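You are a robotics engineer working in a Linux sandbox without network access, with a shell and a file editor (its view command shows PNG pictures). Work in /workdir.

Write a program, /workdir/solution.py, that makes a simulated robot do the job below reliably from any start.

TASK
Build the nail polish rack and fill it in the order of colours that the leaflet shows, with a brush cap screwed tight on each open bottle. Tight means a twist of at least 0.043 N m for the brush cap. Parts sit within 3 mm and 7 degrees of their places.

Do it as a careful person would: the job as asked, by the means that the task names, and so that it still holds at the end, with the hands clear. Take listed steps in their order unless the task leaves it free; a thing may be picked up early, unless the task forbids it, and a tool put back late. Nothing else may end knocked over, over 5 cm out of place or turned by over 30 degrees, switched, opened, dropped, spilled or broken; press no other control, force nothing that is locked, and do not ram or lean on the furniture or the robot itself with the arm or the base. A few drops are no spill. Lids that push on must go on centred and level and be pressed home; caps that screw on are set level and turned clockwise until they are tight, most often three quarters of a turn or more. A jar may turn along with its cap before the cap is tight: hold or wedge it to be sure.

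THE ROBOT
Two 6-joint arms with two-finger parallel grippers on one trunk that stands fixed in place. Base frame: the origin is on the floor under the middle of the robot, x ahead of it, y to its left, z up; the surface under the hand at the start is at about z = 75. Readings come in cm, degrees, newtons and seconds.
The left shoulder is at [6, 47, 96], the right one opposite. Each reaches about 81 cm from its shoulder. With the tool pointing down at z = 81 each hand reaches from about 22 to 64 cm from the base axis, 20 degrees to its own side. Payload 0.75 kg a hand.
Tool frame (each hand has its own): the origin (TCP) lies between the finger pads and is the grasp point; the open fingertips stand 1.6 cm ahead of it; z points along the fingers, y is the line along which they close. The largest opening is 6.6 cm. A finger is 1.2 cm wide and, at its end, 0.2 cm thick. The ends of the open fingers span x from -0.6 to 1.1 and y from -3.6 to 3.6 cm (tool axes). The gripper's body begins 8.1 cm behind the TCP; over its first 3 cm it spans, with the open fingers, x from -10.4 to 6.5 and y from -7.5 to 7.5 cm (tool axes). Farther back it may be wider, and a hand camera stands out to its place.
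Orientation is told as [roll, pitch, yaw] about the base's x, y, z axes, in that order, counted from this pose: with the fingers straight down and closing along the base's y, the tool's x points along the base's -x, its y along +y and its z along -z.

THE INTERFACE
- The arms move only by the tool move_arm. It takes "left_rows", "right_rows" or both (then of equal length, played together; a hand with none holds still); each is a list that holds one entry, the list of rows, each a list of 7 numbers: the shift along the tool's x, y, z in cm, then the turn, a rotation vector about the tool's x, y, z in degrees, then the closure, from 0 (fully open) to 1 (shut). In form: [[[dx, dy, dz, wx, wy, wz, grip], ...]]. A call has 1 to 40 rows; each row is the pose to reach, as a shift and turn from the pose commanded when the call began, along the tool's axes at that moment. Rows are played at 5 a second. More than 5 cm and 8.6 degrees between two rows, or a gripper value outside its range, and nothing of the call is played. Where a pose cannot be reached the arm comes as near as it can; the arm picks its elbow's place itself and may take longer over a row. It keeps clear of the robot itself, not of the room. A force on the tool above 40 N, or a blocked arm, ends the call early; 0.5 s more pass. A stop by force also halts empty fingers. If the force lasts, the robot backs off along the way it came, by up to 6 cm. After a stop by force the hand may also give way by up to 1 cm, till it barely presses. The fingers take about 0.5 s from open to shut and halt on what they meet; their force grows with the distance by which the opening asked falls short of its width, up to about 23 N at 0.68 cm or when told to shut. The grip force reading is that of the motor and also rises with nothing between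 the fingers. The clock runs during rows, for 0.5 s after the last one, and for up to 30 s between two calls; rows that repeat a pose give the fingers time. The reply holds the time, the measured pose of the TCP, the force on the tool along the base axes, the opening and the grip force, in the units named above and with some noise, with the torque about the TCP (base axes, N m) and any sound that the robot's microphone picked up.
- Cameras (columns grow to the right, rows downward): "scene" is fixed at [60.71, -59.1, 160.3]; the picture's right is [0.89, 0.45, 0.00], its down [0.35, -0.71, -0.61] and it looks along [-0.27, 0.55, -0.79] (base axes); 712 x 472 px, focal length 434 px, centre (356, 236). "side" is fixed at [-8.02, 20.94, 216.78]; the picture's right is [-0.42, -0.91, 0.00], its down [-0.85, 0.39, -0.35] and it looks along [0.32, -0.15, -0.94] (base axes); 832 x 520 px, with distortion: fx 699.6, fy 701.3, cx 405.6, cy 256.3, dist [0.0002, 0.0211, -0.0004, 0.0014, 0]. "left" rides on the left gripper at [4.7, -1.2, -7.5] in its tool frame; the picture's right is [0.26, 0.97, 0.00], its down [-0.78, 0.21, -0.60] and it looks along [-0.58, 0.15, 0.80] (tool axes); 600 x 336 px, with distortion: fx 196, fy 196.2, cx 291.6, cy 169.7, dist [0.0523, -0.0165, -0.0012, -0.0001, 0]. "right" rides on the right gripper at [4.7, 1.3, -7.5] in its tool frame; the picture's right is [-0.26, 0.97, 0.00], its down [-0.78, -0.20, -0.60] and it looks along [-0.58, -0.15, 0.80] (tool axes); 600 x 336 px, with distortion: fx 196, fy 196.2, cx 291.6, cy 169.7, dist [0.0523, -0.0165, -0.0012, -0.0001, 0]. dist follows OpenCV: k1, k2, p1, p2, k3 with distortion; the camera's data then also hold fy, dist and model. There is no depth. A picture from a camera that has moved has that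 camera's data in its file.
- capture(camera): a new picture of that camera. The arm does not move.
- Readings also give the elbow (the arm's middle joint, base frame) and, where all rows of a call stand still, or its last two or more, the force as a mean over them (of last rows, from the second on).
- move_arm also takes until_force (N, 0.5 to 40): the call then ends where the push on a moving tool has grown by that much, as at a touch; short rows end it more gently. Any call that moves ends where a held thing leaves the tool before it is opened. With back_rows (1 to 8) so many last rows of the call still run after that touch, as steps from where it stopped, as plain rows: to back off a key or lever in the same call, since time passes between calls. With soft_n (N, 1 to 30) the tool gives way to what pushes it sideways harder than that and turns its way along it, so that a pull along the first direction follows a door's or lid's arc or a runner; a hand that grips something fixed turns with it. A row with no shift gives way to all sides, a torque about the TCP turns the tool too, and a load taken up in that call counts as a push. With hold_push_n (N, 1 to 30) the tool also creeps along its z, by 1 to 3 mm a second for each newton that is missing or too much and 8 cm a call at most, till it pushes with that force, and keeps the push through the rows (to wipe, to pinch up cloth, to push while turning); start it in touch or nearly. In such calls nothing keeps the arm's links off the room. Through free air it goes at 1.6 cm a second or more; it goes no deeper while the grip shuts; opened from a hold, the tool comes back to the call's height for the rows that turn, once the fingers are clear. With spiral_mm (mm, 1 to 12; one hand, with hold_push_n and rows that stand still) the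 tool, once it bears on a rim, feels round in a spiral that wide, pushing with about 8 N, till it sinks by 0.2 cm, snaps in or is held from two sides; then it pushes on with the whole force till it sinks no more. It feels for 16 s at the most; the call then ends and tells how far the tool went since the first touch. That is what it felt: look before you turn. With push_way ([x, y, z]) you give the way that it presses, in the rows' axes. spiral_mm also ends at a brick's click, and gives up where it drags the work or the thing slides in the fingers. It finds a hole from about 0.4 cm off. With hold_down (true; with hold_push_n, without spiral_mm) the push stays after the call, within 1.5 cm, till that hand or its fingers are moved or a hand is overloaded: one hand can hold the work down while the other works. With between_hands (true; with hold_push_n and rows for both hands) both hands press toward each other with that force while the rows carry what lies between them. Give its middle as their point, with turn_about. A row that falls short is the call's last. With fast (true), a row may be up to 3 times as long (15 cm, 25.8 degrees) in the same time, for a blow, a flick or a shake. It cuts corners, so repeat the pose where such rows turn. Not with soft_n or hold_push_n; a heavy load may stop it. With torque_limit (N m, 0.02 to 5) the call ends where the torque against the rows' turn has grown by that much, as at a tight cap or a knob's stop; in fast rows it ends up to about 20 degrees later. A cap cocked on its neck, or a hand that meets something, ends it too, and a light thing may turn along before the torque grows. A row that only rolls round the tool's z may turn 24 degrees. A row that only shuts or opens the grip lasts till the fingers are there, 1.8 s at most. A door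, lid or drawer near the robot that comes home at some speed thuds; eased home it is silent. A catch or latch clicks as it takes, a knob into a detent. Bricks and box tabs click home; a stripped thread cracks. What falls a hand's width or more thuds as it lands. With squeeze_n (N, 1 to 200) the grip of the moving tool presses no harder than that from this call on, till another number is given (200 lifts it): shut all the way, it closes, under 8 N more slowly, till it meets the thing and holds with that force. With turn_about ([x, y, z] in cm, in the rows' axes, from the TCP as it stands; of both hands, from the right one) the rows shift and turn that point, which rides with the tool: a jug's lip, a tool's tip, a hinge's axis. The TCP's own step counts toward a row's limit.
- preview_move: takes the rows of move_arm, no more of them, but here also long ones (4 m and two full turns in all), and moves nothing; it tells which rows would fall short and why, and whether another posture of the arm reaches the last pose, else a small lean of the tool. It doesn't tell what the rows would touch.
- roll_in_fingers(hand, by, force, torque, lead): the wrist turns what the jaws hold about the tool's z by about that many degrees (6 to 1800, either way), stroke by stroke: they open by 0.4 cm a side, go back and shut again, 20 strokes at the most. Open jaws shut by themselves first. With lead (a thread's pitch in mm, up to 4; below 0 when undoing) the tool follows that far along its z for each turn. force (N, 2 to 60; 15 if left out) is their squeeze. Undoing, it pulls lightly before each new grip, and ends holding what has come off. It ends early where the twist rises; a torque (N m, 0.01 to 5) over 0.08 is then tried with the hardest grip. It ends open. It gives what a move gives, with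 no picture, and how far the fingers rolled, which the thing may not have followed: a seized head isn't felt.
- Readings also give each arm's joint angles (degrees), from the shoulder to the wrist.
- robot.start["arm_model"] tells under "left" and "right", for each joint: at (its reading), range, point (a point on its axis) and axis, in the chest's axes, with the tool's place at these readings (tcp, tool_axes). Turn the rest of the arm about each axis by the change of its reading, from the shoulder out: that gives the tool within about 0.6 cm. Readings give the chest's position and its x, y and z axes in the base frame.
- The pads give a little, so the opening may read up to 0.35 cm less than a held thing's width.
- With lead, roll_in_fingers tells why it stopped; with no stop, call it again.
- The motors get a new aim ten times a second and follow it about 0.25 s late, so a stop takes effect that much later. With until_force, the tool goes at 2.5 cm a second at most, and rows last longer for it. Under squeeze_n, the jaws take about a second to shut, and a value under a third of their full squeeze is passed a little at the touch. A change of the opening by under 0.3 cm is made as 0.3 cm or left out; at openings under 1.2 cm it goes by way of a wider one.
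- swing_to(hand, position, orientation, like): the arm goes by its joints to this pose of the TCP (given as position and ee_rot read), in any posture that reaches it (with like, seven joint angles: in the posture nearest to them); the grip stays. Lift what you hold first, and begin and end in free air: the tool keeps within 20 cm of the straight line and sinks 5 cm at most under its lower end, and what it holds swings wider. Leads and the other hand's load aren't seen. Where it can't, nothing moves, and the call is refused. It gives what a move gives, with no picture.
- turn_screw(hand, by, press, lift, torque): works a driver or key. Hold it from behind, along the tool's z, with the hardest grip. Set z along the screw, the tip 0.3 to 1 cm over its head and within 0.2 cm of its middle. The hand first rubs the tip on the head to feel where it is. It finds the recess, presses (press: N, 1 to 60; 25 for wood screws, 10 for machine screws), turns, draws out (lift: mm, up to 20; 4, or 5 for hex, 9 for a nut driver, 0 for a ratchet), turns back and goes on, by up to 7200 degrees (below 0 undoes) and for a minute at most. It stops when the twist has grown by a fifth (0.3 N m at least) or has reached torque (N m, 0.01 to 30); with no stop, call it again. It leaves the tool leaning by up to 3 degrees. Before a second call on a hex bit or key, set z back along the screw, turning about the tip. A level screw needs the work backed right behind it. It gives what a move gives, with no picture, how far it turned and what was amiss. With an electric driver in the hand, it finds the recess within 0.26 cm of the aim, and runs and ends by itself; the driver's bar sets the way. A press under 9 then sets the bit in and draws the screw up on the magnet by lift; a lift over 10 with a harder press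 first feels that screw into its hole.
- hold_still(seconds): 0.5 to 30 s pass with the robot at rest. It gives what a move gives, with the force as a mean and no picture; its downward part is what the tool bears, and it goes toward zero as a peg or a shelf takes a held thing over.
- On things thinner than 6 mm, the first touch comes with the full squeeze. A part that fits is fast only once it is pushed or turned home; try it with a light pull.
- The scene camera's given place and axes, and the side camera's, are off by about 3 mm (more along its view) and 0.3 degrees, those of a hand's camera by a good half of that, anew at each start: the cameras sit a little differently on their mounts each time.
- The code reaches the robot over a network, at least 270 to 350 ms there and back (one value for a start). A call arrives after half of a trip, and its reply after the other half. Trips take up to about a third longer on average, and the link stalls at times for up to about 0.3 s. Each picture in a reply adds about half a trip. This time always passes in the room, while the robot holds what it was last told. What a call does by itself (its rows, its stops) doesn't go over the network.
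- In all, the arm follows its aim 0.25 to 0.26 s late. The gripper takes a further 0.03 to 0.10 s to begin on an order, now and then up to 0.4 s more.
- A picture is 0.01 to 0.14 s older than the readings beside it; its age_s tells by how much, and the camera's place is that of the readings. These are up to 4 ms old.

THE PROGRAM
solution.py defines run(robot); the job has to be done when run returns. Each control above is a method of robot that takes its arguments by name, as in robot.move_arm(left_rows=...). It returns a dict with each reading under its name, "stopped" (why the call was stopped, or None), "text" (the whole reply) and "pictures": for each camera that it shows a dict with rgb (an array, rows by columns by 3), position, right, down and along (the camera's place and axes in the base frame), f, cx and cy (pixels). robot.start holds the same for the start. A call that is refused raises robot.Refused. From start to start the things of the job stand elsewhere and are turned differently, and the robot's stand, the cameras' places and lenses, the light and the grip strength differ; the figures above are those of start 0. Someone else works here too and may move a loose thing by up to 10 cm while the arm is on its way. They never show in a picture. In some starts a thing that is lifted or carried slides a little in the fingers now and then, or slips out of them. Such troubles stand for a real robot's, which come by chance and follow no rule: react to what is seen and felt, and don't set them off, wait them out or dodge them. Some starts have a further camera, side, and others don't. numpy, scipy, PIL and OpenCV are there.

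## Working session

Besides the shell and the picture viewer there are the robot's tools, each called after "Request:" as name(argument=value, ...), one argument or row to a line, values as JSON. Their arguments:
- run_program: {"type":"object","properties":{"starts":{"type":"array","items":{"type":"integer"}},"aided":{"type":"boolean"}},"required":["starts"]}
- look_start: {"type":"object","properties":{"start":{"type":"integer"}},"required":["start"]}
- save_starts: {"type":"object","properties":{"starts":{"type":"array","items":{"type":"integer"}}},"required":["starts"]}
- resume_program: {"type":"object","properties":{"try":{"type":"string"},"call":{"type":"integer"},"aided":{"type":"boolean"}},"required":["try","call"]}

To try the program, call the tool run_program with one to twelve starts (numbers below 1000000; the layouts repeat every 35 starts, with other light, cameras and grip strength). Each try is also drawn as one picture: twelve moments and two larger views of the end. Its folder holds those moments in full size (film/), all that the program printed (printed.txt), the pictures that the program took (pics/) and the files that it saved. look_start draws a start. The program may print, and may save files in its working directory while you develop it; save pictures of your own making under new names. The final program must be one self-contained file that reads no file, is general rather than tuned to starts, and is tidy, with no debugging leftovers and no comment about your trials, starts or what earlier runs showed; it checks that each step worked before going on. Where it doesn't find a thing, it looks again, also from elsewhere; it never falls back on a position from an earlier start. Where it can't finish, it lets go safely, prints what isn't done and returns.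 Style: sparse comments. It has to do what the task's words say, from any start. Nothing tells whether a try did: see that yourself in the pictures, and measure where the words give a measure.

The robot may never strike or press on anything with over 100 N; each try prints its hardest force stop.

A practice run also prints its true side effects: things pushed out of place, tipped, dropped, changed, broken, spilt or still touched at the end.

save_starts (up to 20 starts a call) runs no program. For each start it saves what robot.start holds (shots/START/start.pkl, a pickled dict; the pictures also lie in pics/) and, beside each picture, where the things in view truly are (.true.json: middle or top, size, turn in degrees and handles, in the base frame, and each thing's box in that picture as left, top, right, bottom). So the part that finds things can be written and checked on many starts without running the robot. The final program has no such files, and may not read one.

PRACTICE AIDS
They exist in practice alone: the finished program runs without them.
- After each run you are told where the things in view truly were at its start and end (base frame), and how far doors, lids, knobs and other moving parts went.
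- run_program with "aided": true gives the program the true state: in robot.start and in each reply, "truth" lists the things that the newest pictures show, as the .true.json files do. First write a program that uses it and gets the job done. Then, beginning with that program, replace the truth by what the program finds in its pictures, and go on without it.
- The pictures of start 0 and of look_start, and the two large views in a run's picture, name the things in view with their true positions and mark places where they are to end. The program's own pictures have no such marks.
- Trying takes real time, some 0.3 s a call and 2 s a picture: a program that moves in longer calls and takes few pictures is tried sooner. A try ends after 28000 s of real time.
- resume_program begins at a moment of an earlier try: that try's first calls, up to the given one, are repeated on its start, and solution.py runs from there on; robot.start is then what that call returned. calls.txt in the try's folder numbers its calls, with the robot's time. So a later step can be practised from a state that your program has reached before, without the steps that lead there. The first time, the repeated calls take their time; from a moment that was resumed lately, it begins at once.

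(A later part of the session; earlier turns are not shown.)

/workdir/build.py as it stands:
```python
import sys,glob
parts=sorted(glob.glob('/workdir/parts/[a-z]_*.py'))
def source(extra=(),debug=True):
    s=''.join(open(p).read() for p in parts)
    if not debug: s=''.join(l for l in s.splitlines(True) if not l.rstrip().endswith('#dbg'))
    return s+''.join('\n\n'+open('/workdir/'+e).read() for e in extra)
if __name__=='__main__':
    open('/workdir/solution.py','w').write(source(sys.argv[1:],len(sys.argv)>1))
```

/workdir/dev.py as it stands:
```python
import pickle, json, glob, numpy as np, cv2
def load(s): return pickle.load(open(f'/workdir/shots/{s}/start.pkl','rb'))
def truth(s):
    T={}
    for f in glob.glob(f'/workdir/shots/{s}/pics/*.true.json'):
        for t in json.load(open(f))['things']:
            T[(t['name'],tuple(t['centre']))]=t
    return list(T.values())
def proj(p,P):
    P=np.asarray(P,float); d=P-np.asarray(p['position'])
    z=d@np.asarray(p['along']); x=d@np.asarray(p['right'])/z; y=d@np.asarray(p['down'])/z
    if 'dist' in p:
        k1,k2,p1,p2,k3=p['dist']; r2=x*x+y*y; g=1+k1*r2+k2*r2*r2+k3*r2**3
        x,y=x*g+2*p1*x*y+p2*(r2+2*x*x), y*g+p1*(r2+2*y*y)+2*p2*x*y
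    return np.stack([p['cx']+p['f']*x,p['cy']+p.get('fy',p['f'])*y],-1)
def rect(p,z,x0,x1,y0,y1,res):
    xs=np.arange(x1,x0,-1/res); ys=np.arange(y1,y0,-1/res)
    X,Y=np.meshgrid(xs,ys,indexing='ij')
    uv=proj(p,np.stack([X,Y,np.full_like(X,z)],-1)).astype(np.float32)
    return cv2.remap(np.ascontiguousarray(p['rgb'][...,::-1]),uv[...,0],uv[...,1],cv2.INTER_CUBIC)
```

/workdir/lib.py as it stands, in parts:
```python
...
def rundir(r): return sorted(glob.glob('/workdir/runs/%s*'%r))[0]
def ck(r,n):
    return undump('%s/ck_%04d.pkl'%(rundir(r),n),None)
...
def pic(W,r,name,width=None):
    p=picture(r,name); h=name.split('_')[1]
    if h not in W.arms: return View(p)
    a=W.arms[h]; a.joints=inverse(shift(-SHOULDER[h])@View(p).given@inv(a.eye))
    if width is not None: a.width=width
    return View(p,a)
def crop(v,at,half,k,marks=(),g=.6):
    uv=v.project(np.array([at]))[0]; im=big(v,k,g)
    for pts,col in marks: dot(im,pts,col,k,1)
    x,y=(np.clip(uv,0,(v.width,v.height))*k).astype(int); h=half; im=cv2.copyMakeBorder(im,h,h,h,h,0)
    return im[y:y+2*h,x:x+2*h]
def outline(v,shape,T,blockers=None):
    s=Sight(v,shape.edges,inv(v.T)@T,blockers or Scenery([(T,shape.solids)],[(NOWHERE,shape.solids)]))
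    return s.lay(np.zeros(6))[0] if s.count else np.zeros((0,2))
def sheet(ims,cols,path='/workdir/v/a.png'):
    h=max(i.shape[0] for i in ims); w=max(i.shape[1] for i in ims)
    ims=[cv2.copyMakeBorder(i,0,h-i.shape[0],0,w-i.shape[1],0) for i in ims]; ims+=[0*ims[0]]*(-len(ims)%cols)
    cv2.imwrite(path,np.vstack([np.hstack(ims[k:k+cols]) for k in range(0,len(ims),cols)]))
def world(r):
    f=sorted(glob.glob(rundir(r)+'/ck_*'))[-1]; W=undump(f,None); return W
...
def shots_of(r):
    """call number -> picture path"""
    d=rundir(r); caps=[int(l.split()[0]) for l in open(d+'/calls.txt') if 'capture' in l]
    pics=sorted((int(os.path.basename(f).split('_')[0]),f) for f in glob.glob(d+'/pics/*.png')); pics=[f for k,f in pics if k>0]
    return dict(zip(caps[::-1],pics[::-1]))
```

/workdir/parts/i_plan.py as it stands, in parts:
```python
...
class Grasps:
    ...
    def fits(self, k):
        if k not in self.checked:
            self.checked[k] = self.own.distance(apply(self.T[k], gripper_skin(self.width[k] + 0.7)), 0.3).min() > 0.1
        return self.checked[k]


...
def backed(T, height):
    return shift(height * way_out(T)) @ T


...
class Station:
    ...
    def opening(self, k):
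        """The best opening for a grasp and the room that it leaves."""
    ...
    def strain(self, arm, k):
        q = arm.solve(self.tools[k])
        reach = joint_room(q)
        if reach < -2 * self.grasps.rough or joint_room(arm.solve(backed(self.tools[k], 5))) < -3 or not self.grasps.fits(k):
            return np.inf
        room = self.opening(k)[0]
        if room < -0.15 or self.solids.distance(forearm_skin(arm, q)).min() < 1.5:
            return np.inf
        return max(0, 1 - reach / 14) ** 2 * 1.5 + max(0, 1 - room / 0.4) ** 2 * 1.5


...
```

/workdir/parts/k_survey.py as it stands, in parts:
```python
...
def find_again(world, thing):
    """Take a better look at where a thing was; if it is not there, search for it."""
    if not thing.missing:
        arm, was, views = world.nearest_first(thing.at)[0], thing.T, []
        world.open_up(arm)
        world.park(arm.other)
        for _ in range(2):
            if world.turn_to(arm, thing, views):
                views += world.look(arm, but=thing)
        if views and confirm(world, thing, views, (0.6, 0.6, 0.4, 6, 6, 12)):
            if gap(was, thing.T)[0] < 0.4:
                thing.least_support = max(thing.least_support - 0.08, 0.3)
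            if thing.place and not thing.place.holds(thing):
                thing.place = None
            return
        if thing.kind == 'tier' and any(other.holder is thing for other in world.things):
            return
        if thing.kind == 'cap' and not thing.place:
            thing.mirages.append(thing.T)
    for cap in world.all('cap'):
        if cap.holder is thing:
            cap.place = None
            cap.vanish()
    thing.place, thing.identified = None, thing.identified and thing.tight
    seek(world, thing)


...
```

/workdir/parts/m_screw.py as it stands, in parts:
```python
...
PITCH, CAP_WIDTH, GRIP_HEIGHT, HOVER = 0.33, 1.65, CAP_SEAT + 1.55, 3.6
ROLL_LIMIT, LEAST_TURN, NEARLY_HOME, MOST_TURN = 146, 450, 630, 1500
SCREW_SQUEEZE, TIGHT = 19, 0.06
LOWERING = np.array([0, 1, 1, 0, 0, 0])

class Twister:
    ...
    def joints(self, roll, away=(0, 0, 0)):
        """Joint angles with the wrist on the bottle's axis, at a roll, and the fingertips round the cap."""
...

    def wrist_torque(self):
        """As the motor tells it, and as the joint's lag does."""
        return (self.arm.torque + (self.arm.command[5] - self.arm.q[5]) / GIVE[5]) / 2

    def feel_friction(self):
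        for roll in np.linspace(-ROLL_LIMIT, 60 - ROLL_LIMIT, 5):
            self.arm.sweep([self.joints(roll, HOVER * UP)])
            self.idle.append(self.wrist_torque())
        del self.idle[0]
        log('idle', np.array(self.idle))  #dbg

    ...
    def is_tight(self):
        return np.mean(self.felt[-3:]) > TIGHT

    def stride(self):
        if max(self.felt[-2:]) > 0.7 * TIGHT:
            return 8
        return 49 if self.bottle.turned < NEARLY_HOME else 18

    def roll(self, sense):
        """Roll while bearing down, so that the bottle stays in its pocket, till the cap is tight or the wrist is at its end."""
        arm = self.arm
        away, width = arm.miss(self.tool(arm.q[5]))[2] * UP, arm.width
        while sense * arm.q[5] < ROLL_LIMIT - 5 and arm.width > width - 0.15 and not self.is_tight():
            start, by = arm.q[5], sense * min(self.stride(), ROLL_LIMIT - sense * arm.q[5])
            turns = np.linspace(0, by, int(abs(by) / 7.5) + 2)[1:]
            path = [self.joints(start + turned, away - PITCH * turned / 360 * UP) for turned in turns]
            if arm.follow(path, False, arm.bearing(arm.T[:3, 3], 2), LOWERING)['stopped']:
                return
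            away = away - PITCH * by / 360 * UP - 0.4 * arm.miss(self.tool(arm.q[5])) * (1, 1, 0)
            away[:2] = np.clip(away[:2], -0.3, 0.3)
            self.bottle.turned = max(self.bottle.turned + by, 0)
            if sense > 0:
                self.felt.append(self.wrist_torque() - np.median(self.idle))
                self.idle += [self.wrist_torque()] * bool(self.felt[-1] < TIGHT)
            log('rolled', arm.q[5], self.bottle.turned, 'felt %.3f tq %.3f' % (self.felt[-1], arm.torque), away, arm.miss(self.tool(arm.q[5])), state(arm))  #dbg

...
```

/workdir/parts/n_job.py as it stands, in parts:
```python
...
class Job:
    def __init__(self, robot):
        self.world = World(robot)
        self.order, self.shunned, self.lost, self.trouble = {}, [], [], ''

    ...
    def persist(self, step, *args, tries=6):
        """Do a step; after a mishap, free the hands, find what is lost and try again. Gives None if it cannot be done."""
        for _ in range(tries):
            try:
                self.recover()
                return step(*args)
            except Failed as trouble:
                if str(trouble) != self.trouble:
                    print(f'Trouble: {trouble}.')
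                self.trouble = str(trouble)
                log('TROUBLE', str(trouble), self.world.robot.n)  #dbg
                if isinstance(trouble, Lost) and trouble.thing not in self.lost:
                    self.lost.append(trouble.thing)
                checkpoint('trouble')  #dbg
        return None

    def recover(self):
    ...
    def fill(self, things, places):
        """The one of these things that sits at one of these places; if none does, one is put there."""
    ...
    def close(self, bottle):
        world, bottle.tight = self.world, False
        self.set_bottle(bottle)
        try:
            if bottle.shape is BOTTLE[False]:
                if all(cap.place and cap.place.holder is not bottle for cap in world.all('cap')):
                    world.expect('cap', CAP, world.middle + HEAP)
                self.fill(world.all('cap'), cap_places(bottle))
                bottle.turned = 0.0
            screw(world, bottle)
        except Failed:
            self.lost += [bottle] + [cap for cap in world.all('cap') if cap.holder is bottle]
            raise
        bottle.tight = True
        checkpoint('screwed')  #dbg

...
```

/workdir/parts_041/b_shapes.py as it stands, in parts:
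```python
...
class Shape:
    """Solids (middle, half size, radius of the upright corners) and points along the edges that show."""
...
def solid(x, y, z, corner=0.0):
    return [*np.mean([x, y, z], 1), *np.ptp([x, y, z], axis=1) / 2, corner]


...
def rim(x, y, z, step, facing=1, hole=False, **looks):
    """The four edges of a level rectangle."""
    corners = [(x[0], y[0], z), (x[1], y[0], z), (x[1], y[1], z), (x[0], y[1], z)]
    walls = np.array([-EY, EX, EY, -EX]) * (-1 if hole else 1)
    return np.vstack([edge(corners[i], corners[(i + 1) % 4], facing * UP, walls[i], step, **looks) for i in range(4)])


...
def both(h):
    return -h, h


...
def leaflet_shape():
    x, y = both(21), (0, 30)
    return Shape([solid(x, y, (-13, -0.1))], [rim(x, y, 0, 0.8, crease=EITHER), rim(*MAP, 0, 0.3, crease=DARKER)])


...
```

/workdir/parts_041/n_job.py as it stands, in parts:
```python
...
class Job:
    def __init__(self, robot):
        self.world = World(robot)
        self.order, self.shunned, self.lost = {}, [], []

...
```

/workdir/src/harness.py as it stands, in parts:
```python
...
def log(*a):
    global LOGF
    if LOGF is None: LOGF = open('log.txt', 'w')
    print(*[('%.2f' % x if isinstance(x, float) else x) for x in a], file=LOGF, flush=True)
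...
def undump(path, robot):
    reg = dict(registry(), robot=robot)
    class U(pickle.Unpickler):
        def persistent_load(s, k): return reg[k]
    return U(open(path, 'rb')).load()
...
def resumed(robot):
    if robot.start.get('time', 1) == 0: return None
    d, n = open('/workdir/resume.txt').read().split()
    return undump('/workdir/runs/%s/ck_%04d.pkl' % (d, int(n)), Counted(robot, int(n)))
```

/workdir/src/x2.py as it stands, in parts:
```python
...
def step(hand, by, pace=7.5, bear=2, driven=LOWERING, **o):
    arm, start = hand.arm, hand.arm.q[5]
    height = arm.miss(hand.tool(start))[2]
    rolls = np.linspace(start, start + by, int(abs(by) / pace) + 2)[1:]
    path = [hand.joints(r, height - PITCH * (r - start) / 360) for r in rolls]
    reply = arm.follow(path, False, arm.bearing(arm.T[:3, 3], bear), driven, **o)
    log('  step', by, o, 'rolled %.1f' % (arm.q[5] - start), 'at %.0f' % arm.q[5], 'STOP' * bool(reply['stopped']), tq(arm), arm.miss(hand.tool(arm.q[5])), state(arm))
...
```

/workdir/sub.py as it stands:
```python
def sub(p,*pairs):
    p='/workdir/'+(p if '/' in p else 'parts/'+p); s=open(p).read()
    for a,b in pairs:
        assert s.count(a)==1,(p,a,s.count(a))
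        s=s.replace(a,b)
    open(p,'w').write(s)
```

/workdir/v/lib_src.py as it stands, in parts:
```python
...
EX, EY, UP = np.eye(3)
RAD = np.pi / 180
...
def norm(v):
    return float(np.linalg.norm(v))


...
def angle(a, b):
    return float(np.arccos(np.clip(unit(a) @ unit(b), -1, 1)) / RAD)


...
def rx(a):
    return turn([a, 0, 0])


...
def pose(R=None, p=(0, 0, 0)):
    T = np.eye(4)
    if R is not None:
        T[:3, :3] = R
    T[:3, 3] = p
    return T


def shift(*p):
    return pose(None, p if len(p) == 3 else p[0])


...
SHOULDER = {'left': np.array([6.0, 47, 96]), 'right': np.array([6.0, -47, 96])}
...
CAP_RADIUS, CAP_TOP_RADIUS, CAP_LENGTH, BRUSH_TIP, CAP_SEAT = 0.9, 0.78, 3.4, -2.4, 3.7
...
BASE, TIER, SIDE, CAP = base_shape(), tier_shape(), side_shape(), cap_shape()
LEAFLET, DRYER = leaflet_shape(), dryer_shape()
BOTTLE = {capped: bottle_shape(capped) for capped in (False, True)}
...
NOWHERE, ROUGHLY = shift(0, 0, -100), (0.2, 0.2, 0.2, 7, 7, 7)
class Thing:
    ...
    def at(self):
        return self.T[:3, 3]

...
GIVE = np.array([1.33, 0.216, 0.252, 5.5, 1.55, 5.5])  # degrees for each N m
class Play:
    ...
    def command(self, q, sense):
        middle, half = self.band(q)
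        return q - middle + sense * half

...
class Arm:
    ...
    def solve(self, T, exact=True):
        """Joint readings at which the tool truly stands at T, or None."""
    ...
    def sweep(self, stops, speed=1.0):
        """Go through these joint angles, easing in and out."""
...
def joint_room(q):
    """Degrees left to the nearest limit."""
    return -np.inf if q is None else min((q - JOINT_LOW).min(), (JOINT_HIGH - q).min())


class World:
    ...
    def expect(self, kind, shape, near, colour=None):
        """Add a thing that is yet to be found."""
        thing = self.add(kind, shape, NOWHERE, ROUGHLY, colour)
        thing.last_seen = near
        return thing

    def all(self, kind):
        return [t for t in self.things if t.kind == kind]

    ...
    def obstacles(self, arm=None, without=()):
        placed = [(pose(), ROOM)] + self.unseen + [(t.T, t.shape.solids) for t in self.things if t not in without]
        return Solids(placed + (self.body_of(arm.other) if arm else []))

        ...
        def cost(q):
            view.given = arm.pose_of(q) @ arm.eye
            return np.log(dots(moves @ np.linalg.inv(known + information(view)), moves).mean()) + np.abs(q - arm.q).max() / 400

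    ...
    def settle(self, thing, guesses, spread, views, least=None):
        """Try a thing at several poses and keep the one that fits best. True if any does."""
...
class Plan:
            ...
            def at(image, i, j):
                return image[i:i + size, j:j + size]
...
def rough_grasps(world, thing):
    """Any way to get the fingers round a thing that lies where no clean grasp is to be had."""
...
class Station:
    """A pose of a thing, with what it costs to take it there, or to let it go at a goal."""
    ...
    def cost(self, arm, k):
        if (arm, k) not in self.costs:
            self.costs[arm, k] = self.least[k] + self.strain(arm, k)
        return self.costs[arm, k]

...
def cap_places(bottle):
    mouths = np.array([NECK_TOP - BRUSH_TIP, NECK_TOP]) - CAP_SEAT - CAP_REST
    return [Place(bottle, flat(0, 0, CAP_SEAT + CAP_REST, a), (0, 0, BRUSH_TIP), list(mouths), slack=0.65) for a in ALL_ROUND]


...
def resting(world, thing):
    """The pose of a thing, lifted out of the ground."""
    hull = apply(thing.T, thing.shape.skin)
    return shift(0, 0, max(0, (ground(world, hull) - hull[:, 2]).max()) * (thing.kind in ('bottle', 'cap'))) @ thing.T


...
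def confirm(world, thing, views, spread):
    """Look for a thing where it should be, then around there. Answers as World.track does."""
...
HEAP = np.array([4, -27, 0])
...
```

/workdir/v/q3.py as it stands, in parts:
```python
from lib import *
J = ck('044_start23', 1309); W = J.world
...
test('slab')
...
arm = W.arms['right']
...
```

```bash
cd /workdir; cat > /tmp/e3.py <<'EOF'
from sub import sub
sub('b_shapes.py', ("""    return Shape([solid(x, y, (-13, -0.1))], [rim(""", """    solids = [solid(x, y, (-0.6, -0.1)), solid(both(16), y, (-13, -0.1))]
    return Shape(solids, [rim("""))
sub('i_plan.py', ("""        reach = joint_room(q)
        if reach < -2 * self.grasps.rough or joint_room(arm.solve(backed(self.tools[k], 5))) < -3 or not self.grasps.fits(k):
            return np.inf
        room = self.opening(k)[0]
        if room < -0.15 or self""", """        reach, bold = joint_room(q), self.grasps.rough and self.taking
        if reach < -6 * bold or joint_room(arm.solve(backed(self.tools[k], 5))) < -3 or not self.grasps.fits(k):
            return np.inf
        room = self.opening(k)[0]
        if room < -0.15 - 0.15 * bold or self"""))
EOF
PYTHONPATH=. python3 /tmp/e3.py; grep -n "solids\[0" parts/*.py | cut -c1-170; ./py v/q3.py | head -14;  python3 build.py src/harness.py src/dev.py
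```

```text
parts/d_filter.py:79:        return apply(self.T, self.shape.solids[0, :3])
parts/h_small.py:25:        plate = thing.shape.solids[0]
parts/h_small.py:30:            inside = (np.abs((points - tier.at) @ tier.T[:3, :2]) < TIER.solids[0, 3:5]).all(-1)
parts/h_small.py:31:            height[inside & (points[..., 2] > tier.at[2])] = tier.at[2] + TIER.solids[0, 5]
parts/h_small.py:71:        self.middle = shape.solids[0, :3]
parts/i_plan.py:36:    middle, axis = apply(T, thing.shape.solids[0, :3]), T[:3, thing.shape.solids[0, 3:6].argmax()]
parts/i_plan.py:37:    above, length = middle[2] - skin[:, 2].min(), thing.shape.solids[0, 3:6].max()
parts/i_plan.py:180:        ends = np.array([self.lead, thing.shape.solids[0, :3]]) if thing.kind == 'cap' else thing.shape.skin
parts/i_plan.py:234:    middle = thing.shape.solids[0, :3]
parts/l_site.py:38:    overhang = world.edge + 0.5 - sites[:, 0, 3] + np.abs(sites[:, 0, :2]) @ BASE.solids[0, 3:5]
[[ 0.01  0.49 -0.87 63.01]
 [-1.    0.   -0.01  5.61]
 [-0.    0.87  0.49 75.73]
 [ 0.    0.    0.    1.  ]] [[  0.03   0.31   0.95  71.06]
 [ -0.01   0.95  -0.31 -16.8 ]
 [ -1.    -0.     0.03  75.71]
 [  0.     0.     0.     1.  ]]
slab plan inf inf None 0.28316807746887207
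slab plan_fetch 11.385441205926067 11.385441205926067 (49.11760789099921, (np.float64(-0.05907251675472691), np.float64(4.59606216332912)), np.float64(-2.906516630630989)) 1.690051794052124
thin plan inf inf None 0.3000466823577881
thin plan_fetch 11.011266282480557 11.011266282480557 (49.11760789099921, (np.float64(-0.013322614679298114), np.float64(4.59606216332912)), np.float64(-2.906516630630989)) 1.7558743953704834
3256 135
[[-0.01 -2.91  2.24  3.28  0.91  1.    3.8  43.07 49.12 -0.74]
 [-0.16 -1.25  3.95  3.88  0.91  1.    3.8  43.07 49.12 -0.74]
```

```bash
cd /workdir; cat > /tmp/e4.py <<'EOF'
from sub import sub
sub('m_screw.py', ("146, 450, 630, 1500", "146, 300, 630, 1500"))
sub('n_job.py', ("""            if bottle.shape is BOTTLE[False]:
                if all(cap.place and cap.place.holder is not bottle for cap in world.all('cap')):
                    world.expect('cap', CAP, world.middle + HEAP)
                self.fill(world.all('cap'), cap_places(bottle))
                bottle.turned = 0.0
""", """            if bottle.shape is BOTTLE[False] and not any(cap.place and cap.holder is bottle for cap in world.all('cap')):
                if all(cap.place for cap in world.all('cap')):
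                    world.expect('cap', CAP, world.middle + HEAP)
                self.fill(world.all('cap'), cap_places(bottle))
                bottle.turned = 0.0
"""))
EOF
PYTHONPATH=. python3 /tmp/e4.py; python3 build.py src/harness.py src/dev.py
```

```text
(no output)
```

Request:
resume_program(
  try="041_start23",
  call=603,
)

```text
start 23: the program ran to its end; ended at 2822 s after 478 calls; force stops 0; side effects: none; picture: runs/046_start23/film.png
truly, at the start (base frame, cm): polish rack base middle [42.1, 7.0, 75.7], turned -3.0 degrees; stepped side middle [36.9, 24.5, 80.1], turned -90.0 degrees; stepped side middle [52.1, 24.5, 80.1], turned -90.0 degrees; pocket tier middle [35.0, 39.5, 76.4], turned -90.0 degrees; pocket tier middle [41.5, 45.8, 76.4], turned -96.0 degrees; pocket tier middle [54.7, 43.0, 76.4], turned -142.0 degrees; polish bottle middle [49.6, -11.0, 79.1], turned -75.0 degrees; polish bottle middle [44.6, -12.4, 79.1], turned 176.0 degrees; polish bottle middle [42.7, -19.5, 79.1], turned 156.0 degrees; polish bottle middle [65.1, -23.9, 76.3], turned 166.0 degrees; polish bottle middle [32.4, -31.5, 78.0], turned 25.0 degrees; polish bottle middle [31.6, -43.0, 76.3], turned -26.0 degrees; polish bottle middle [26.5, -25.2, 76.3], turned -81.0 degrees; polish bottle middle [39.7, -13.1, 78.0], turned -43.0 degrees; polish bottle middle [34.3, -11.6, 78.0], turned -21.0 degrees; brush cap middle [59.2, -7.6, 75.9], turned 142.0 degrees
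truly, at the end (base frame, cm): polish rack base middle [35.3, 1.3, 75.7], turned -2.0 degrees; stepped side middle [43.5, 2.3, 79.9], turned -2.0 degrees; stepped side middle [27.1, 2.8, 79.9], turned -2.0 degrees; pocket tier middle [35.3, 2.6, 81.1], turned 178.0 degrees; pocket tier middle [35.1, -2.1, 78.5], turned -1.0 degrees; pocket tier middle [35.4, 7.3, 83.7], turned -2.0 degrees; polish bottle middle [30.4, -2.0, 81.6], turned 90.0 degrees; polish bottle middle [35.1, -2.1, 81.6], turned -179.0 degrees; polish bottle middle [40.0, -2.2, 81.6], turned -1.0 degrees; polish bottle middle [30.4, 2.7, 84.2], turned 88.0 degrees; polish bottle middle [35.3, 2.6, 83.1], turned 175.0 degrees; polish bottle middle [40.0, 2.4, 84.2], turned 178.0 degrees; polish bottle middle [30.5, 7.5, 85.7], turned 88.0 degrees; polish bottle middle [35.3, 7.3, 85.7], turned 86.0 degrees; polish bottle middle [40.2, 7.1, 85.7], turned 86.0 degrees; brush cap middle [40.2, 7.1, 87.5], turned -5.0 degrees
Trouble: the cap is not where it was.
Trouble: the cap cannot be taken.
DONE ['the purple bottle has no tight cap']
```

```bash
cd /workdir; ./lg 046_start23 "twister|rolled|idle|TROUBLE|stopped|== ck|LEG|sunk|END|rough|find " | cut -c1-150 | head -150; cat > v/q4.py <<'EOF'
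from lib import *
for f in sorted(glob.glob(rundir(sys.argv[1])+'/ck_*')):
    W = undump(f, None).world; print(f[-8:], W.all('base')[0].at)
EOF
./py v/q4.py 046_start23 | head -8
```

```text
== ck 603 surveyed t=0 cpu=1
idle [.04 .06 .02 .02]
twister [.03 .03 .08] 4.18 F [3. -4. 5.] w 4.18
rolled -97.65 49.00 felt .062 tq .038 [-.05 -.04 -.19] [.13 .1 -.21] F [. 2. 10.] w 1.70
rolled -90.11 57.00 felt .042 tq .023 [-.08 -.08 -.2 ] [.07 .11 -.21] F [3. -2. 9.] w 1.70
rolled -82.58 65.00 felt .043 tq .042 [-.07 -.13 -.2 ] [-.02 .13 -.23] F [-4. 7. 6.] w 1.70
rolled -74.84 73.00 felt .008 tq .034 [-.05 -.19 -.21] [-.05 .13 -.24] F [-. 2. 9.] w 1.70
rolled -67.10 81.00 felt .002 tq .039 [-.02 -.25 -.22] [-.08 .15 -.25] F [5. -7. 12.] w 1.70
rolled -18.50 130.00 felt .016 tq .042 [.01 -.3 -.26] [-.07 .17 -.26] F [. 2. 10.] w 1.70
rolled 30.15 179.00 felt .010 tq .043 [.11 -.3 -.31] [-.25 .25 -.32] F [3. -4. 12.] w 1.70
rolled 78.98 228.00 felt -.039 tq -.022 [.24 -.3 -.35] [-.32 .31 -.38] F [-7. 7. 11.] w 1.70
rolled 127.53 277.00 felt .008 tq .020 [.3 -.3 -.4] [-.18 .33 -.46] F [-3. 3. 13.] w 1.70
rolled 145.65 295.47 felt -.002 tq .020 [.3 -.3 -.42] [-.17 .36 -.47] F [-1. 2. 12.] w 1.70
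== ck 628 stroke t=1358 cpu=1
twister [-.18 .04 -.07] 4.25 F [1. -4. 4.] w 4.25
rolled -97.38 344.47 felt -.031 tq -.001 [.05 -.06 -.24] [-.13 .15 -.23] F [-4. 5. 7.] w 1.63
rolled -48.67 393.47 felt .010 tq .052 [.09 -.16 -.28] [-.09 .24 -.29] F [-1. 1. 14.] w 1.63
rolled -.53 442.47 felt .106 tq .141 [.16 -.3 -.33] [-.19 .51 -.4 ] F [. 2. 13.] w 1.67
rolled 6.87 450.47 felt .085 tq .147 [.26 -.3 -.34] [-.23 .64 -.38] F [. 3. 14.] w 1.63
== ck 641 stroke t=1392 cpu=1
== ck 641 screwed t=1392 cpu=1
LEG cap right 3.75 3.75 True w 1.70 tilts 31.45 60.86 [.18 2.9 .6 2.9 ] [58.64 -8.61 75.84] 91.45
sunk [.03 -.12 .28] .23 .28
END cap [.23 -.09 .03] .77 
== ck 688 carried cap t=1476 cpu=3
idle [.03 .02 .03 .04]
twister [.03 -.06 .01] 4.15 F [4. -4. 6.] w 4.15
rolled -97.42 49.00 felt .051 tq .076 [-.02 -.02 -.15] [.06 .04 -.15] F [4. -5. 9.] w 1.70
rolled -89.71 57.00 felt .022 tq .024 [-.03 -.04 -.16] [.02 .06 -.16] F [-7. 10. 3.] w 1.70
rolled -81.88 65.00 felt .017 tq .041 [-.06 -.07 -.16] [.07 .07 -.18] F [6. -7. 11.] w 1.70
rolled -33.38 114.00 felt .048 tq .050 [-.06 -.08 -.21] [-.01 .03 -.21] F [-4. 5. 6.] w 1.70
rolled -25.77 122.00 felt .034 tq .056 [-.04 -.1 -.22] [-.04 .06 -.22] F [6. -5. 9.] w 1.70
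rolled -17.99 130.00 felt .011 tq .054 [.02 -.15 -.22] [-.14 .12 -.24] F [10. -11. 13.] w 1.70
rolled 30.75 179.00 felt -.001 tq .026 [.09 -.22 -.27] [-.17 .16 -.29] F [-1. 2. 8.] w 1.70
rolled 79.30 228.00 felt .020 tq .033 [.15 -.3 -.31] [-.17 .2 -.33] F [2. -2. 12.] w 1.70
rolled 128.02 277.00 felt .003 tq .032 [.23 -.3 -.36] [-.19 .19 -.37] F [-4. 3. 9.] w 1.70
rolled 145.76 294.98 felt -.016 tq .003 [.28 -.3 -.37] [-.13 .23 -.4 ] F [-6. 6. 8.] w 1.70
== ck 713 stroke t=1534 cpu=3
twister [. .02 .07] 4.18 F [3. -4. 5.] w 4.18
rolled -97.13 343.98 felt -.011 tq .047 [.03 -.03 -.17] [-.07 .09 -.2 ] F [7. -9. 13.] w 1.70
rolled -48.22 392.98 felt -.006 tq .044 [.08 -.13 -.22] [-.13 .24 -.27] F [7. -8. 16.] w 1.70
rolled .50 441.98 felt .003 tq .028 [.19 -.27 -.26] [-.28 .36 -.3 ] F [-6. 7. 10.] w 1.70
rolled 49.24 490.98 felt .012 tq .051 [.3 -.3 -.31] [-.29 .4 -.36] F [. 1. 14.] w 1.70
rolled 97.99 539.98 felt .004 tq .037 [.3 -.3 -.35] [-.25 .33 -.43] F [-. -. 14.] w 1.70
rolled 145.88 587.99 felt -.019 tq .018 [.3 -.3 -.4] [-.25 .25 -.46] F [-8. 9. 11.] w 1.70
== ck 728 stroke t=1574 cpu=4
twister [-.01 -.05 -.24] 4.22 F [-7. 8. .] w 4.22
rolled -97.67 636.99 felt .023 tq .050 [.05 -.02 -.31] [-.13 .05 -.31] F [-2. . 6.] w 1.67
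rolled -80.20 654.99 felt .024 tq .029 [.1 -.07 -.32] [-.12 .12 -.33] F [-. -. 9.] w 1.67
rolled -62.48 672.99 felt -.004 tq .020 [.15 -.13 -.34] [-.13 .16 -.35] F [-4. 4. 9.] w 1.67
rolled -44.94 690.99 felt .019 tq .032 [.22 -.22 -.36] [-.17 .23 -.37] F [-8. 9. 7.] w 1.67
rolled -27.10 708.99 felt -.019 tq .012 [.3 -.3 -.37] [-.28 .29 -.37] F [-10. 10. 7.] w 1.63
rolled -9.58 726.99 felt .035 tq .062 [.3 -.3 -.39] [-.22 .34 -.39] F [-8. 9. 12.] w 1.63
rolled 7.14 744.99 felt .204 tq .254 [.3 -.3 -.41] [-.14 .4 -.38] F [1. -. 15.] w 1.63
== ck 744 stroke t=1611 cpu=4
== ck 744 screwed t=1611 cpu=4
LEG cap right .60 5.95 False w 1.70 tilts 3.06 .00 [.5 3.5 .49 2.9 ] [51.31 -21.9 76.44] 93.06
sunk [-.17 -.25 -.15] .81 -.14
END cap [.03 -.18 -.47] 2.98 
== ck 768 carried cap t=1664 cpu=8
LEG cap right 2.81 2.81 True w 1.70 tilts 47.91 45.22 [.26 2.9 .35 2.4 ] [34.43 -30.34 75.99] 92.91
sunk [.26 .04 .24] .50 .24
END cap [.35 .22 .31] 9.97 
== ck 802 carried cap t=1725 cpu=10
idle [.06 .05 .06 .04]
twister [.04 -.11 .22] 4.22 F [2. -3. 5.] w 4.22
rolled -97.12 49.00 felt -.020 tq -.009 [.04 -.05 -.05] [-.11 .14 -.2 ] F [-6. 7. 4.] w 1.70
rolled -48.33 98.00 felt -.004 tq .015 [.1 -.12 -.1 ] [-.15 .17 -.24] F [. 1. 8.] w 1.70
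rolled .72 147.00 felt -.016 tq .034 [.22 -.2 -.14] [-.29 .18 -.29] F [-5. 6. 7.] w 1.70
rolled 49.66 196.00 felt .003 tq .046 [.3 -.26 -.18] [-.32 .17 -.36] F [-3. 4. 8.] w 1.70
rolled 98.31 245.00 felt .054 tq .100 [.3 -.3 -.23] [-.26 .16 -.44] F [-2. 2. 8.] w 1.70
rolled 106.32 253.00 felt -.010 tq .040 [.3 -.3 -.24] [-.29 .13 -.46] F [4. -7. 13.] w 1.70
rolled 114.14 261.00 felt .023 tq .070 [.3 -.3 -.24] [-.3 .15 -.47] F [2. -5. 12.] w 1.70
rolled 145.70 292.86 felt .025 tq .053 [.3 -.3 -.27] [-.25 .22 -.5 ] F [-3. 4. 9.] w 1.70
== ck 826 stroke t=1783 cpu=10
twister [.05 .05 -.09] 4.18 F [1. . 4.] w 4.18
rolled -97.43 341.86 felt .051 tq .070 [.03 -.03 -.21] [-.09 .07 -.23] F [1. -. 8.] w 1.70
rolled -89.97 349.86 felt .053 tq .069 [.07 -.06 -.22] [-.09 .07 -.25] F [1. . 9.] w 1.70
rolled -82.16 357.86 felt .010 tq .054 [.11 -.09 -.23] [-.1 .08 -.27] F [-1. -. 8.] w 1.70
rolled -74.31 365.86 felt -.023 tq .006 [.16 -.13 -.24] [-.13 .1 -.28] F [-2. . 9.] w 1.70
rolled -25.60 414.86 felt -.017 tq -.016 [.22 -.19 -.28] [-.14 .16 -.33] F [1. -3. 12.] w 1.70
rolled 23.31 463.86 felt .000 tq .044 [.28 -.26 -.33] [-.15 .17 -.39] F [-2. 1. 10.] w 1.70
rolled 72.09 512.86 felt .025 tq .071 [.3 -.3 -.37] [-.08 .15 -.44] F [-1. 2. 10.] w 1.70
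rolled 120.66 561.86 felt .047 tq .078 [.3 -.3 -.42] [-.09 .08 -.5 ] F [. -1. 12.] w 1.70
rolled 128.61 569.86 felt -.022 tq .017 [.3 -.3 -.42] [-.06 .07 -.51] F [-2. 2. 9.] w 1.70
rolled 136.30 577.86 felt .026 tq .058 [.3 -.3 -.43] [-.03 .09 -.51] F [3. -4. 12.] w 1.70
rolled 145.87 587.55 felt .009 tq .064 [.3 -.3 -.44] [. .08 -.53] F [6. -10. 15.] w 1.70
== ck 846 stroke t=1829 cpu=10
twister [. -.05 .19] 4.22 F [2. -3. 5.] w 4.22
rolled -97.19 636.55 felt .008 tq .048 [.04 .01 .02] [-.09 -.03 -.01] F [4. -6. 9.] w 1.63
rolled -79.35 654.55 felt -.019 tq .017 [.1 . . ] [-.15 .02 -.02] F [-2. 2. 7.] w 1.63
rolled -61.66 672.55 felt .008 tq .038 [.17 -.03 -.01] [-.19 .09 -.01] F [-4. 1. 6.] w 1.63
rolled -44.22 690.55 felt .029 tq .038 [.25 -.1 -.03] [-.19 .16 -.04] F [-3. 1. 7.] w 1.63
rolled -26.66 708.55 felt .025 tq .058 [.3 -.19 -.05] [-.23 .22 -.04] F [-5. 4. 8.] w 1.63
rolled -9.01 726.55 felt -.003 tq .018 [.3 -.3 -.06] [-.21 .27 -.06] F [-4. 4. 10.] w 1.63
rolled 8.82 744.55 felt -.011 tq .036 [.3 -.3 -.08] [-.16 .31 -.11] F [-3. 1. 11.] w 1.63
rolled 26.67 762.55 felt .004 tq .065 [.3 -.3 -.1] [-.22 .32 -.13] F [-. 1. 14.] w 1.63
rolled 44.38 780.55 felt .006 tq .046 [.3 -.3 -.11] [-.17 .3 -.14] F [-. 1. 12.] w 1.63
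rolled 62.04 798.55 felt -.006 tq .016 [.3 -.3 -.13] [-.17 .27 -.17] F [-4. 5. 12.] w 1.63
rolled 79.60 816.55 felt .024 tq .056 [.3 -.3 -.15] [-.1 .24 -.18] F [-4. 4. 11.] w 1.63
rolled 97.05 834.55 felt .039 tq .067 [.3 -.3 -.16] [-.07 .22 -.16] F [-4. 5. 10.] w 1.63
rolled 114.43 852.55 felt .079 tq .132 [.3 -.3 -.18] [-.09 .17 -.19] F [-2. 3. 10.] w 1.63
rolled 121.41 860.55 felt .157 tq .218 [.3 -.3 -.19] [-.13 .14 -.25] F [-2. 1. 9.] w 1.63
== ck 872 stroke t=1882 cpu=10
== ck 872 screwed t=1882 cpu=10
LEG cap right 11.45 11.45 ROUGH False w 3.80 tilts 49.12 48.32 [-.05 4.6 -.08 4.5 ] [72.68 -17.32 75.76] 88.33
TROUBLE the cap is not where it was 878
== ck 878 trouble t=1899 cpu=12
TROUBLE the cap cannot be taken 890
== ck 890 trouble t=1939 cpu=29
TROUBLE the cap cannot be taken 900
== ck 900 trouble t=1982 cpu=48
TROUBLE the cap cannot be taken 910
== ck 910 trouble t=2028 cpu=67
TROUBLE the cap cannot be taken 920
== ck 920 trouble t=2074 cpu=88
TROUBLE the cap cannot be taken 930
== ck 930 trouble t=2122 cpu=108
TROUBLE the cap cannot be taken 947
== ck 947 trouble t=2192 cpu=132
TROUBLE the cap cannot be taken 955
== ck 955 trouble t=2232 cpu=153
TROUBLE the cap cannot be taken 965
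== ck 965 trouble t=2281 cpu=173
TROUBLE the cap cannot be taken 975
== ck 975 trouble t=2328 cpu=193
TROUBLE the cap cannot be taken 985
== ck 985 trouble t=2375 cpu=213
TROUBLE the cap cannot be taken 995
== ck 995 trouble t=2422 cpu=233
TROUBLE the cap cannot be taken 1013
== ck 1013 trouble t=2500 cpu=255
TROUBLE the cap cannot be taken 1022
== ck 1022 trouble t=2545 cpu=275
TROUBLE the cap cannot be taken 1032
== ck 1032 trouble t=2594 cpu=295
TROUBLE the cap cannot be taken 1042
== ck 1042 trouble t=2640 cpu=316
TROUBLE the cap cannot be taken 1052
== ck 1052 trouble t=2688 cpu=337
TROUBLE the cap cannot be taken 1062
== ck 1062 trouble t=2736 cpu=359
0603.pkl [35.49  1.19 75.73]
0628.pkl [35.49  1.19 75.73]
0641.pkl [35.49  1.19 75.73]
0688.pkl [35.47  1.18 75.73]
0713.pkl [35.47  1.18 75.73]
0728.pkl [35.47  1.18 75.73]
0744.pkl [35.47  1.19 75.73]
0768.pkl [35.49  1.19 75.73]
```

```bash
cd /workdir; cat > v/q5.py <<'EOF'
from lib import *
seen = {}
for d in sorted(glob.glob('/workdir/runs/0[34][0-9]_*')):
    r = int(os.path.basename(d)[:3])
    if r not in (38, 40, 41): continue
    f = sorted(glob.glob(d + '/ck_*'))
    if not f: continue
    try: W = undump(f[0], None)
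    except Exception as e: print(d, e); continue
    W = getattr(W, 'world', W)
    n = int(d.split('start')[1]) % 35
    seen[n] = sorted((round(norm((t.middle - SHOULDER['right'])[:2]), 1) for t in W.things if t.kind == 'cap' and not t.missing), reverse=True)
for n in range(35):
    T = json.load(open(glob.glob('/workdir/shots/%d/pics/*scene.true.json' % n)[0])) if 0 else None
    print(n, seen.get(n))
J = ck('046_start23', 890); W = J.world
c = W.all('cap')[0]; print(c.T, c.middle, c.mirages)
arm = W.arms['right']
g = rough_grasps(W, c); S = Station(g, W.obstacles(without=[c]), resting(W, c))
rows = []
for k in range(len(g.T)):
    q = arm.solve(S.tools[k])
    if joint_room(q) > -8: rows.append((S.opening(k)[0], joint_room(q), joint_room(arm.solve(backed(S.tools[k], 5))), g.cost[k], S.least[k], g.fits(k), g.width[k], np.arctan2(S.tools[k][1,2], S.tools[k][0,2])/RAD, angle(S.tools[k][:3,2], -UP), S.tools[k][2,0]))
print(len(g.T), len(rows)); print(np.array(sorted(rows, reverse=True)[:8], float))
EOF
./py v/q5.py; ./lc 046_start23 "ck 872" 14; ls runs/046_start23/snap | tail -40 | head -8
```

```text
0 []
1 None
2 []
3 None
4 []
5 None
6 []
7 []
8 None
9 None
10 []
11 []
12 None
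13 [64.4, 62.3, 62.3, 51.6]
14 None
15 [72.1, 61.1, 50.5, 48.0]
16 []
17 None
18 None
19 [63.3, 61.6, 55.8, 47.4]
20 None
21 None
22 []
23 [73.0, 65.1, 51.8, 36.6]
24 [60.3, 58.8, 35.1, 25.1]
25 [53.2, 51.6, 46.7, 45.9]
26 []
27 [67.9, 62.0, 33.9, 32.6]
28 [54.7, 41.9, 36.4, 30.8]
29 [59.2, 58.0, 38.7, 32.3]
30 [60.6, 58.4, 46.7, 24.1]
31 [55.7, 54.4, 39.1, 23.1]
32 [57.8, 54.9, 37.9, 25.6]
33 [64.6, 55.1, 47.2, 29.3]
34 [58.7, 58.2, 56.7, 44.3]
[[  0.08   0.33   0.94  71.05]
 [ -0.03   0.95  -0.33 -16.73]
 [ -1.    -0.     0.08  75.63]
 [  0.     0.     0.     1.  ]] [ 72.65 -17.28  75.77] []
4052 308
[[-0.17 -2.76  2.43  3.15  0.91  1.    3.78 41.92 49.12 -0.74]
 [-0.3  -7.61 -1.38  3.57  0.72  1.    5.87 55.95 48.   -0.74]
 [-0.33 -0.78  4.47  3.8   0.91  1.    4.27 41.92 49.12 -0.74]
 [-0.33  1.54  7.43  4.4   0.72  1.    4.65 40.95 48.   -0.74]
 [-0.34 -4.6   0.52  3.75  0.91  1.    3.78 41.92 49.12 -0.74]
 [-0.38  2.26  7.65  4.77  0.91  1.    4.05 41.92 49.12 -0.74]
 [-0.39 -4.28  1.66  2.3   0.72  1.    4.28 40.95 48.   -0.74]
 [-0.42 -2.07  4.67  2.71  0.91  0.    5.04 39.99 49.12 -0.74]]

== ck 872 stroke t=1882
== ck 872 screwed t=1882
LEG cap right 11.45 11.45 ROUGH False w 3.80 tilts 49.12 48.32 [-.05 4.6 -.08 4.5 ] [72.68 -17.32 75.76] 88.33| cap b3.5 n46 s0.63 x0 | cap b1.4 n63 s0.41 x4 NO| cap b10.2 n63 s0.51 x0 NO
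TROUBLE the cap is not where it was 878
== ck 878 trouble t=1899| purple b1.1 n116 s0.30 x10 NO| purple b9.8 n116 s0.71 x2 | cap b1.1 n113 s0.71 x8 
TROUBLE the cap cannot be taken 890
== ck 890 trouble t=1939| purple b1.2 n131 s0.75 x26 
0773_tier_1_78.jpg
0784_tier_0_55.jpg
0784_tier_0_67.jpg
0790_tier_0_54.jpg
0790_tier_1_68.jpg
0798_bottle_1_56.jpg
0798_tier_0_54.jpg
0798_tier_0_67.jpg
```

```bash
cd /workdir; ./lg 040_start15 "LEG cap|find cap|DONE|FAIL|TROUBLE" | cut -c1-150 | tail -22; cat > v/q6.py <<'EOF'
from lib import *
J = ck('046_start23', 890); W = J.world
c = W.all('cap')[0]
S = shots_of('046_start23'); ims = []
for n in sorted(S):
    if 872 < n <= 890:
        name = os.path.basename(S[n])[:-4]
        if 'right' not in name: continue
        v = pic(W, '046_start23', name)
        F = c.T @ shift(0,0,3.4) @ pose(rx(180))
        ims.append(crop(v, c.middle, 200, 4, [(outline(v, CAP, c.T), (0,255,0))]))
        print(n, name, norm(v.T[:3,3] - c.middle))
sheet(ims, 3)
EOF
./py v/q6.py; sed -n 120,135p parts/b_shapes.py; grep -n -B2 -A12 "def cap_shape" parts/b_shapes.py
```

```text
find cap True [52.41 -29.67 76.41] 89.46
find cap True [56.08 -32.45 76.38] 91.01
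find cap True [64.56 -24.56 75.96] 91.68
find cap True [60.6 2.62 75.77] 91.34
TROUBLE the base is not between the fingers
TROUBLE the teal bottle is not between the fingers
TROUBLE the yellow bottle does not go in
TROUBLE the yellow bottle does not go in
TROUBLE the yellow bottle does not go in
TROUBLE the yellow bottle does not go in
LEG cap right 2.84 2.84 True w 1.70 tilts 52.00 37.39 [.18 2.9 .6 2.9 ]
LEG cap right 2.97 2.97 True w 1.70 tilts 39.17 51.50 [.26 3.5 .6 2.9 ]
LEG cap right 3.90 3.90 True w 1.70 tilts 46.05 44.91 [.18 2.9 .4 2.9 ]
LEG cap right 4.19 4.19 True w 1.70 tilts 46.36 44.46 [.21 3.5 .4 2.9 ]
TROUBLE the cap is not between the fingers
 job.do(); print('DONE'); log('DONE', job.world.robot.time)
876 940_right 20.440266750073675
878 942_right 20.440266750073675
888 952_right 20.440266750073675
890 954_right 20.440266750073675
    edges = []
    for a, b in zip(path, path[1:] + path[:1]):
        out = unit(np.array([0, a[1] - b[1], b[0] - a[0]]))
        edges += [edge((0.3 * s, *a), (0.3 * s, *b), out, s * EX, 0.35, crease=EITHER) for s in (-1, 1)]
    return Shape(solids, edges)


def cap_parts(z):
    top, looks = z + CAP_LENGTH, dict(outline=DARKER, paint=2)
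    wall = uprights(0, 0, (z, top), 0.16, radius=(CAP_RADIUS, CAP_TOP_RADIUS), **looks)
    return [rod(CAP_RADIUS, (z, top))], [wall, ring(CAP_TOP_RADIUS, top, 18, **looks), ring(CAP_RADIUS, z, 18, -1, **looks)]


def cap_shape():
    solids, edges = cap_parts(0)
    brush = uprights(0, 0, (BRUSH_TIP, BRUSH_TIP + 1), 0.13, radius=(0.12, 0.18), outline=DARKER)
131-
132-
133:def cap_shape():
134-    solids, edges = cap_parts(0)
135-    brush = uprights(0, 0, (BRUSH_TIP, BRUSH_TIP + 1), 0.13, radius=(0.12, 0.18), outline=DARKER)
136-    return Shape(solids + [rod(0.17, (BRUSH_TIP, 0))], edges + [brush], (2, 0))
137-
138-
139-def bottle_shape(capped):
140-    core = BODY_HALF - BODY_CORNER
141-    solids = [solid(both(BODY_HALF), both(BODY_HALF), (0, BODY_HEIGHT), BODY_CORNER)]
142-    edges = [uprights(core, core, (0.25, BODY_HEIGHT - 0.2), 0.2, radius=BODY_CORNER, paint=1)]
143-    for (z, r, facing), a in itertools.product(((0.2, 0.2, -1), (BODY_HEIGHT - 0.12, 0.12, 1)), SQUARE):
144-        middle, along = heading(a) * (BODY_HALF - r) + z * UP, heading(a + 90) * core
145-        edges.append(edge(middle - along, middle + along, facing * UP, heading(a), 0.2, radius=r, paint=1))
```

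View /workdir/v/a.png

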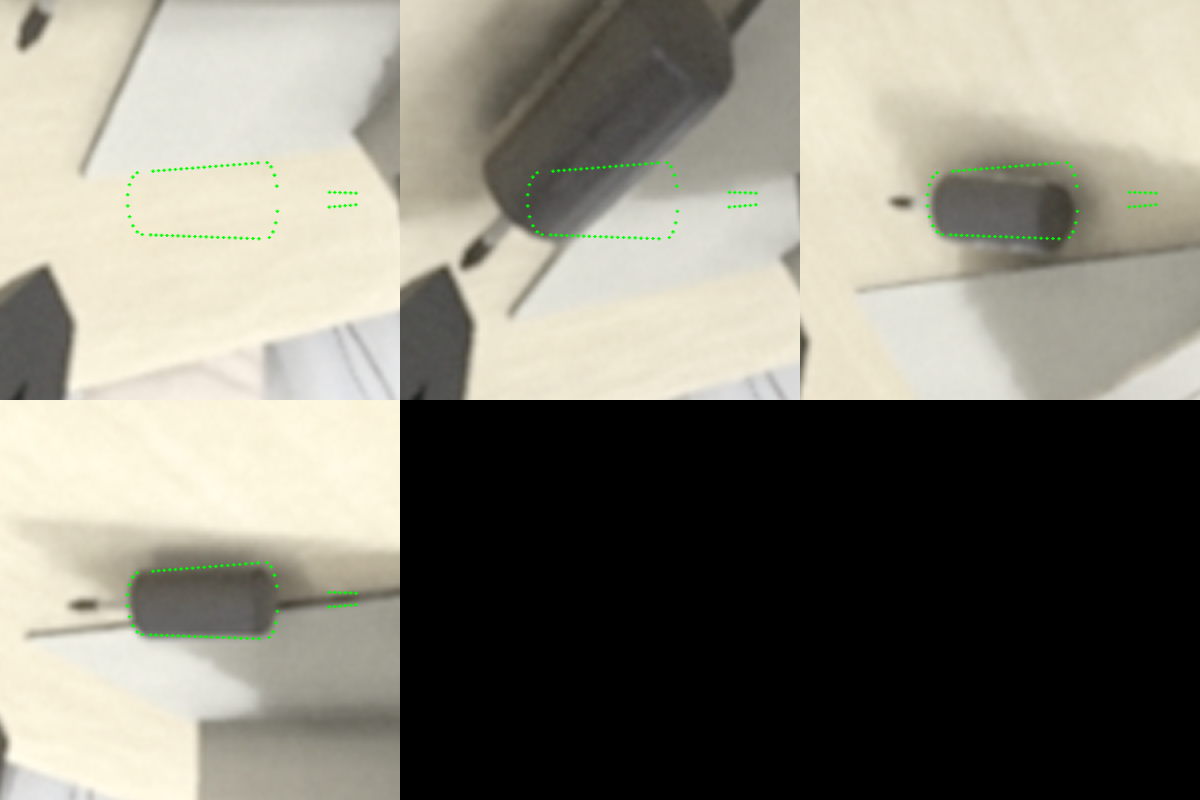

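```bash
cd /workdir; cat > /tmp/e5.py <<'EOF'
from sub import sub
sub('m_screw.py', ("LOWERING = np.array([0, 1, 1, 0, 0, 0])", "LOWERING = np.array([0, 1, 0, 0, 0, 0])"),
 ("""    def wrist_torque(self):
        \"\"\"As the motor tells it, and as the joint's lag does.\"\"\"
        return (self.arm.torque + (self.arm.command[5] - self.arm.q[5]) / GIVE[5]) / 2

""", ""),
 ("""        for roll in np.linspace(-ROLL_LIMIT, 60 - ROLL_LIMIT, 5):
            self.arm.sweep([self.joints(roll, HOVER * UP)])
            self.idle.append(self.wrist_torque())
        del self.idle[0]
""", """        for roll in range(10, 60, 10):
            self.arm.sweep([self.joints(roll - ROLL_LIMIT, HOVER * UP)])
            self.idle.append(self.arm.torque)
"""),
 ("""        return np.mean(self.felt[-3:]) > TIGHT
""", """        return np.mean(self.felt[-3:]) > TIGHT * (1 if self.bottle.turned > NEARLY_HOME else 1.4)
"""),
 ("""                self.felt.append(self.wrist_torque() - np.median(self.idle))
                self.idle += [self.wrist_torque()] * bool(self.felt[-1] < TIGHT)
""", """                self.felt.append(arm.torque - np.median(self.idle))
                self.idle += [arm.torque] * bool(self.felt[-1] < TIGHT)
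"""), ("> 0.7 * TIGHT:", "> 0.8 * TIGHT:"))
sub('i_plan.py', ("joint_room(q), self.grasps.rough and self.taking", "joint_room(q), self.grasps.rough"),
  ("if reach < -6 * bold or", "if reach < -6 * (bold and self.taking) or"))
sub('k_survey.py', ("""        if views and confirm(world, thing, views, (0.6, 0.6, 0.4, 6, 6, 12)):
""", """        if views and thing.kind == 'cap' and abs(was[2, 2]) < 0.5:
            world.settle(thing, [was, was @ shift(0, 0, CAP_LENGTH) @ pose(rx(180))], ROUGHLY, views)
        if views and confirm(world, thing, views, (0.6, 0.6, 0.4, 6, 6, 12)):
"""))
sub('n_job.py', ("""        for _ in range(tries):
            try:
                self.recover()
                return step(*args)
            except Failed as trouble:
                if str(trouble) != self.trouble:
                    print(f'Trouble: {trouble}.')
                self.trouble = str(trouble)
""", """        met = []
        while len(met) < tries and met[-3:] != met[-1:] * 3 or not met:
            try:
                self.recover()
                return step(*args)
            except Failed as trouble:
                if str(trouble) not in met:
                    print(f'Trouble: {trouble}.')
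                met.append(str(trouble))
"""), ("self.order, self.shunned, self.lost, self.trouble = {}, [], [], ''", "self.order, self.shunned, self.lost = {}, [], []"))
EOF
PYTHONPATH=. python3 /tmp/e5.py; cat > src/x3.py <<'EOF'
def run(robot):
    global JOB
    JOB = job = resumed(robot); W = job.world
    for t in W.things:
        for k, v in (('mirages', []), ('turned', 0.0), ('tight', True)): t.__dict__.setdefault(k, v)
    B = {t.colour: t for t in W.all('bottle')}; B['teal'].turned = 316.
    W.all('leaflet')[0].shape = LEAFLET
    try:
        job.persist(job.close, B['teal'])
        far = max(W.all('cap'), key=lambda c: c.at[0])
        job.persist(job.set_aside, [far])
        log(far.middle)
    except Exception as e:
        log(traceback.format_exc())
EOF
python3 build.py src/harness.py src/dev.py src/x3.py
```

```text
(no output)
```

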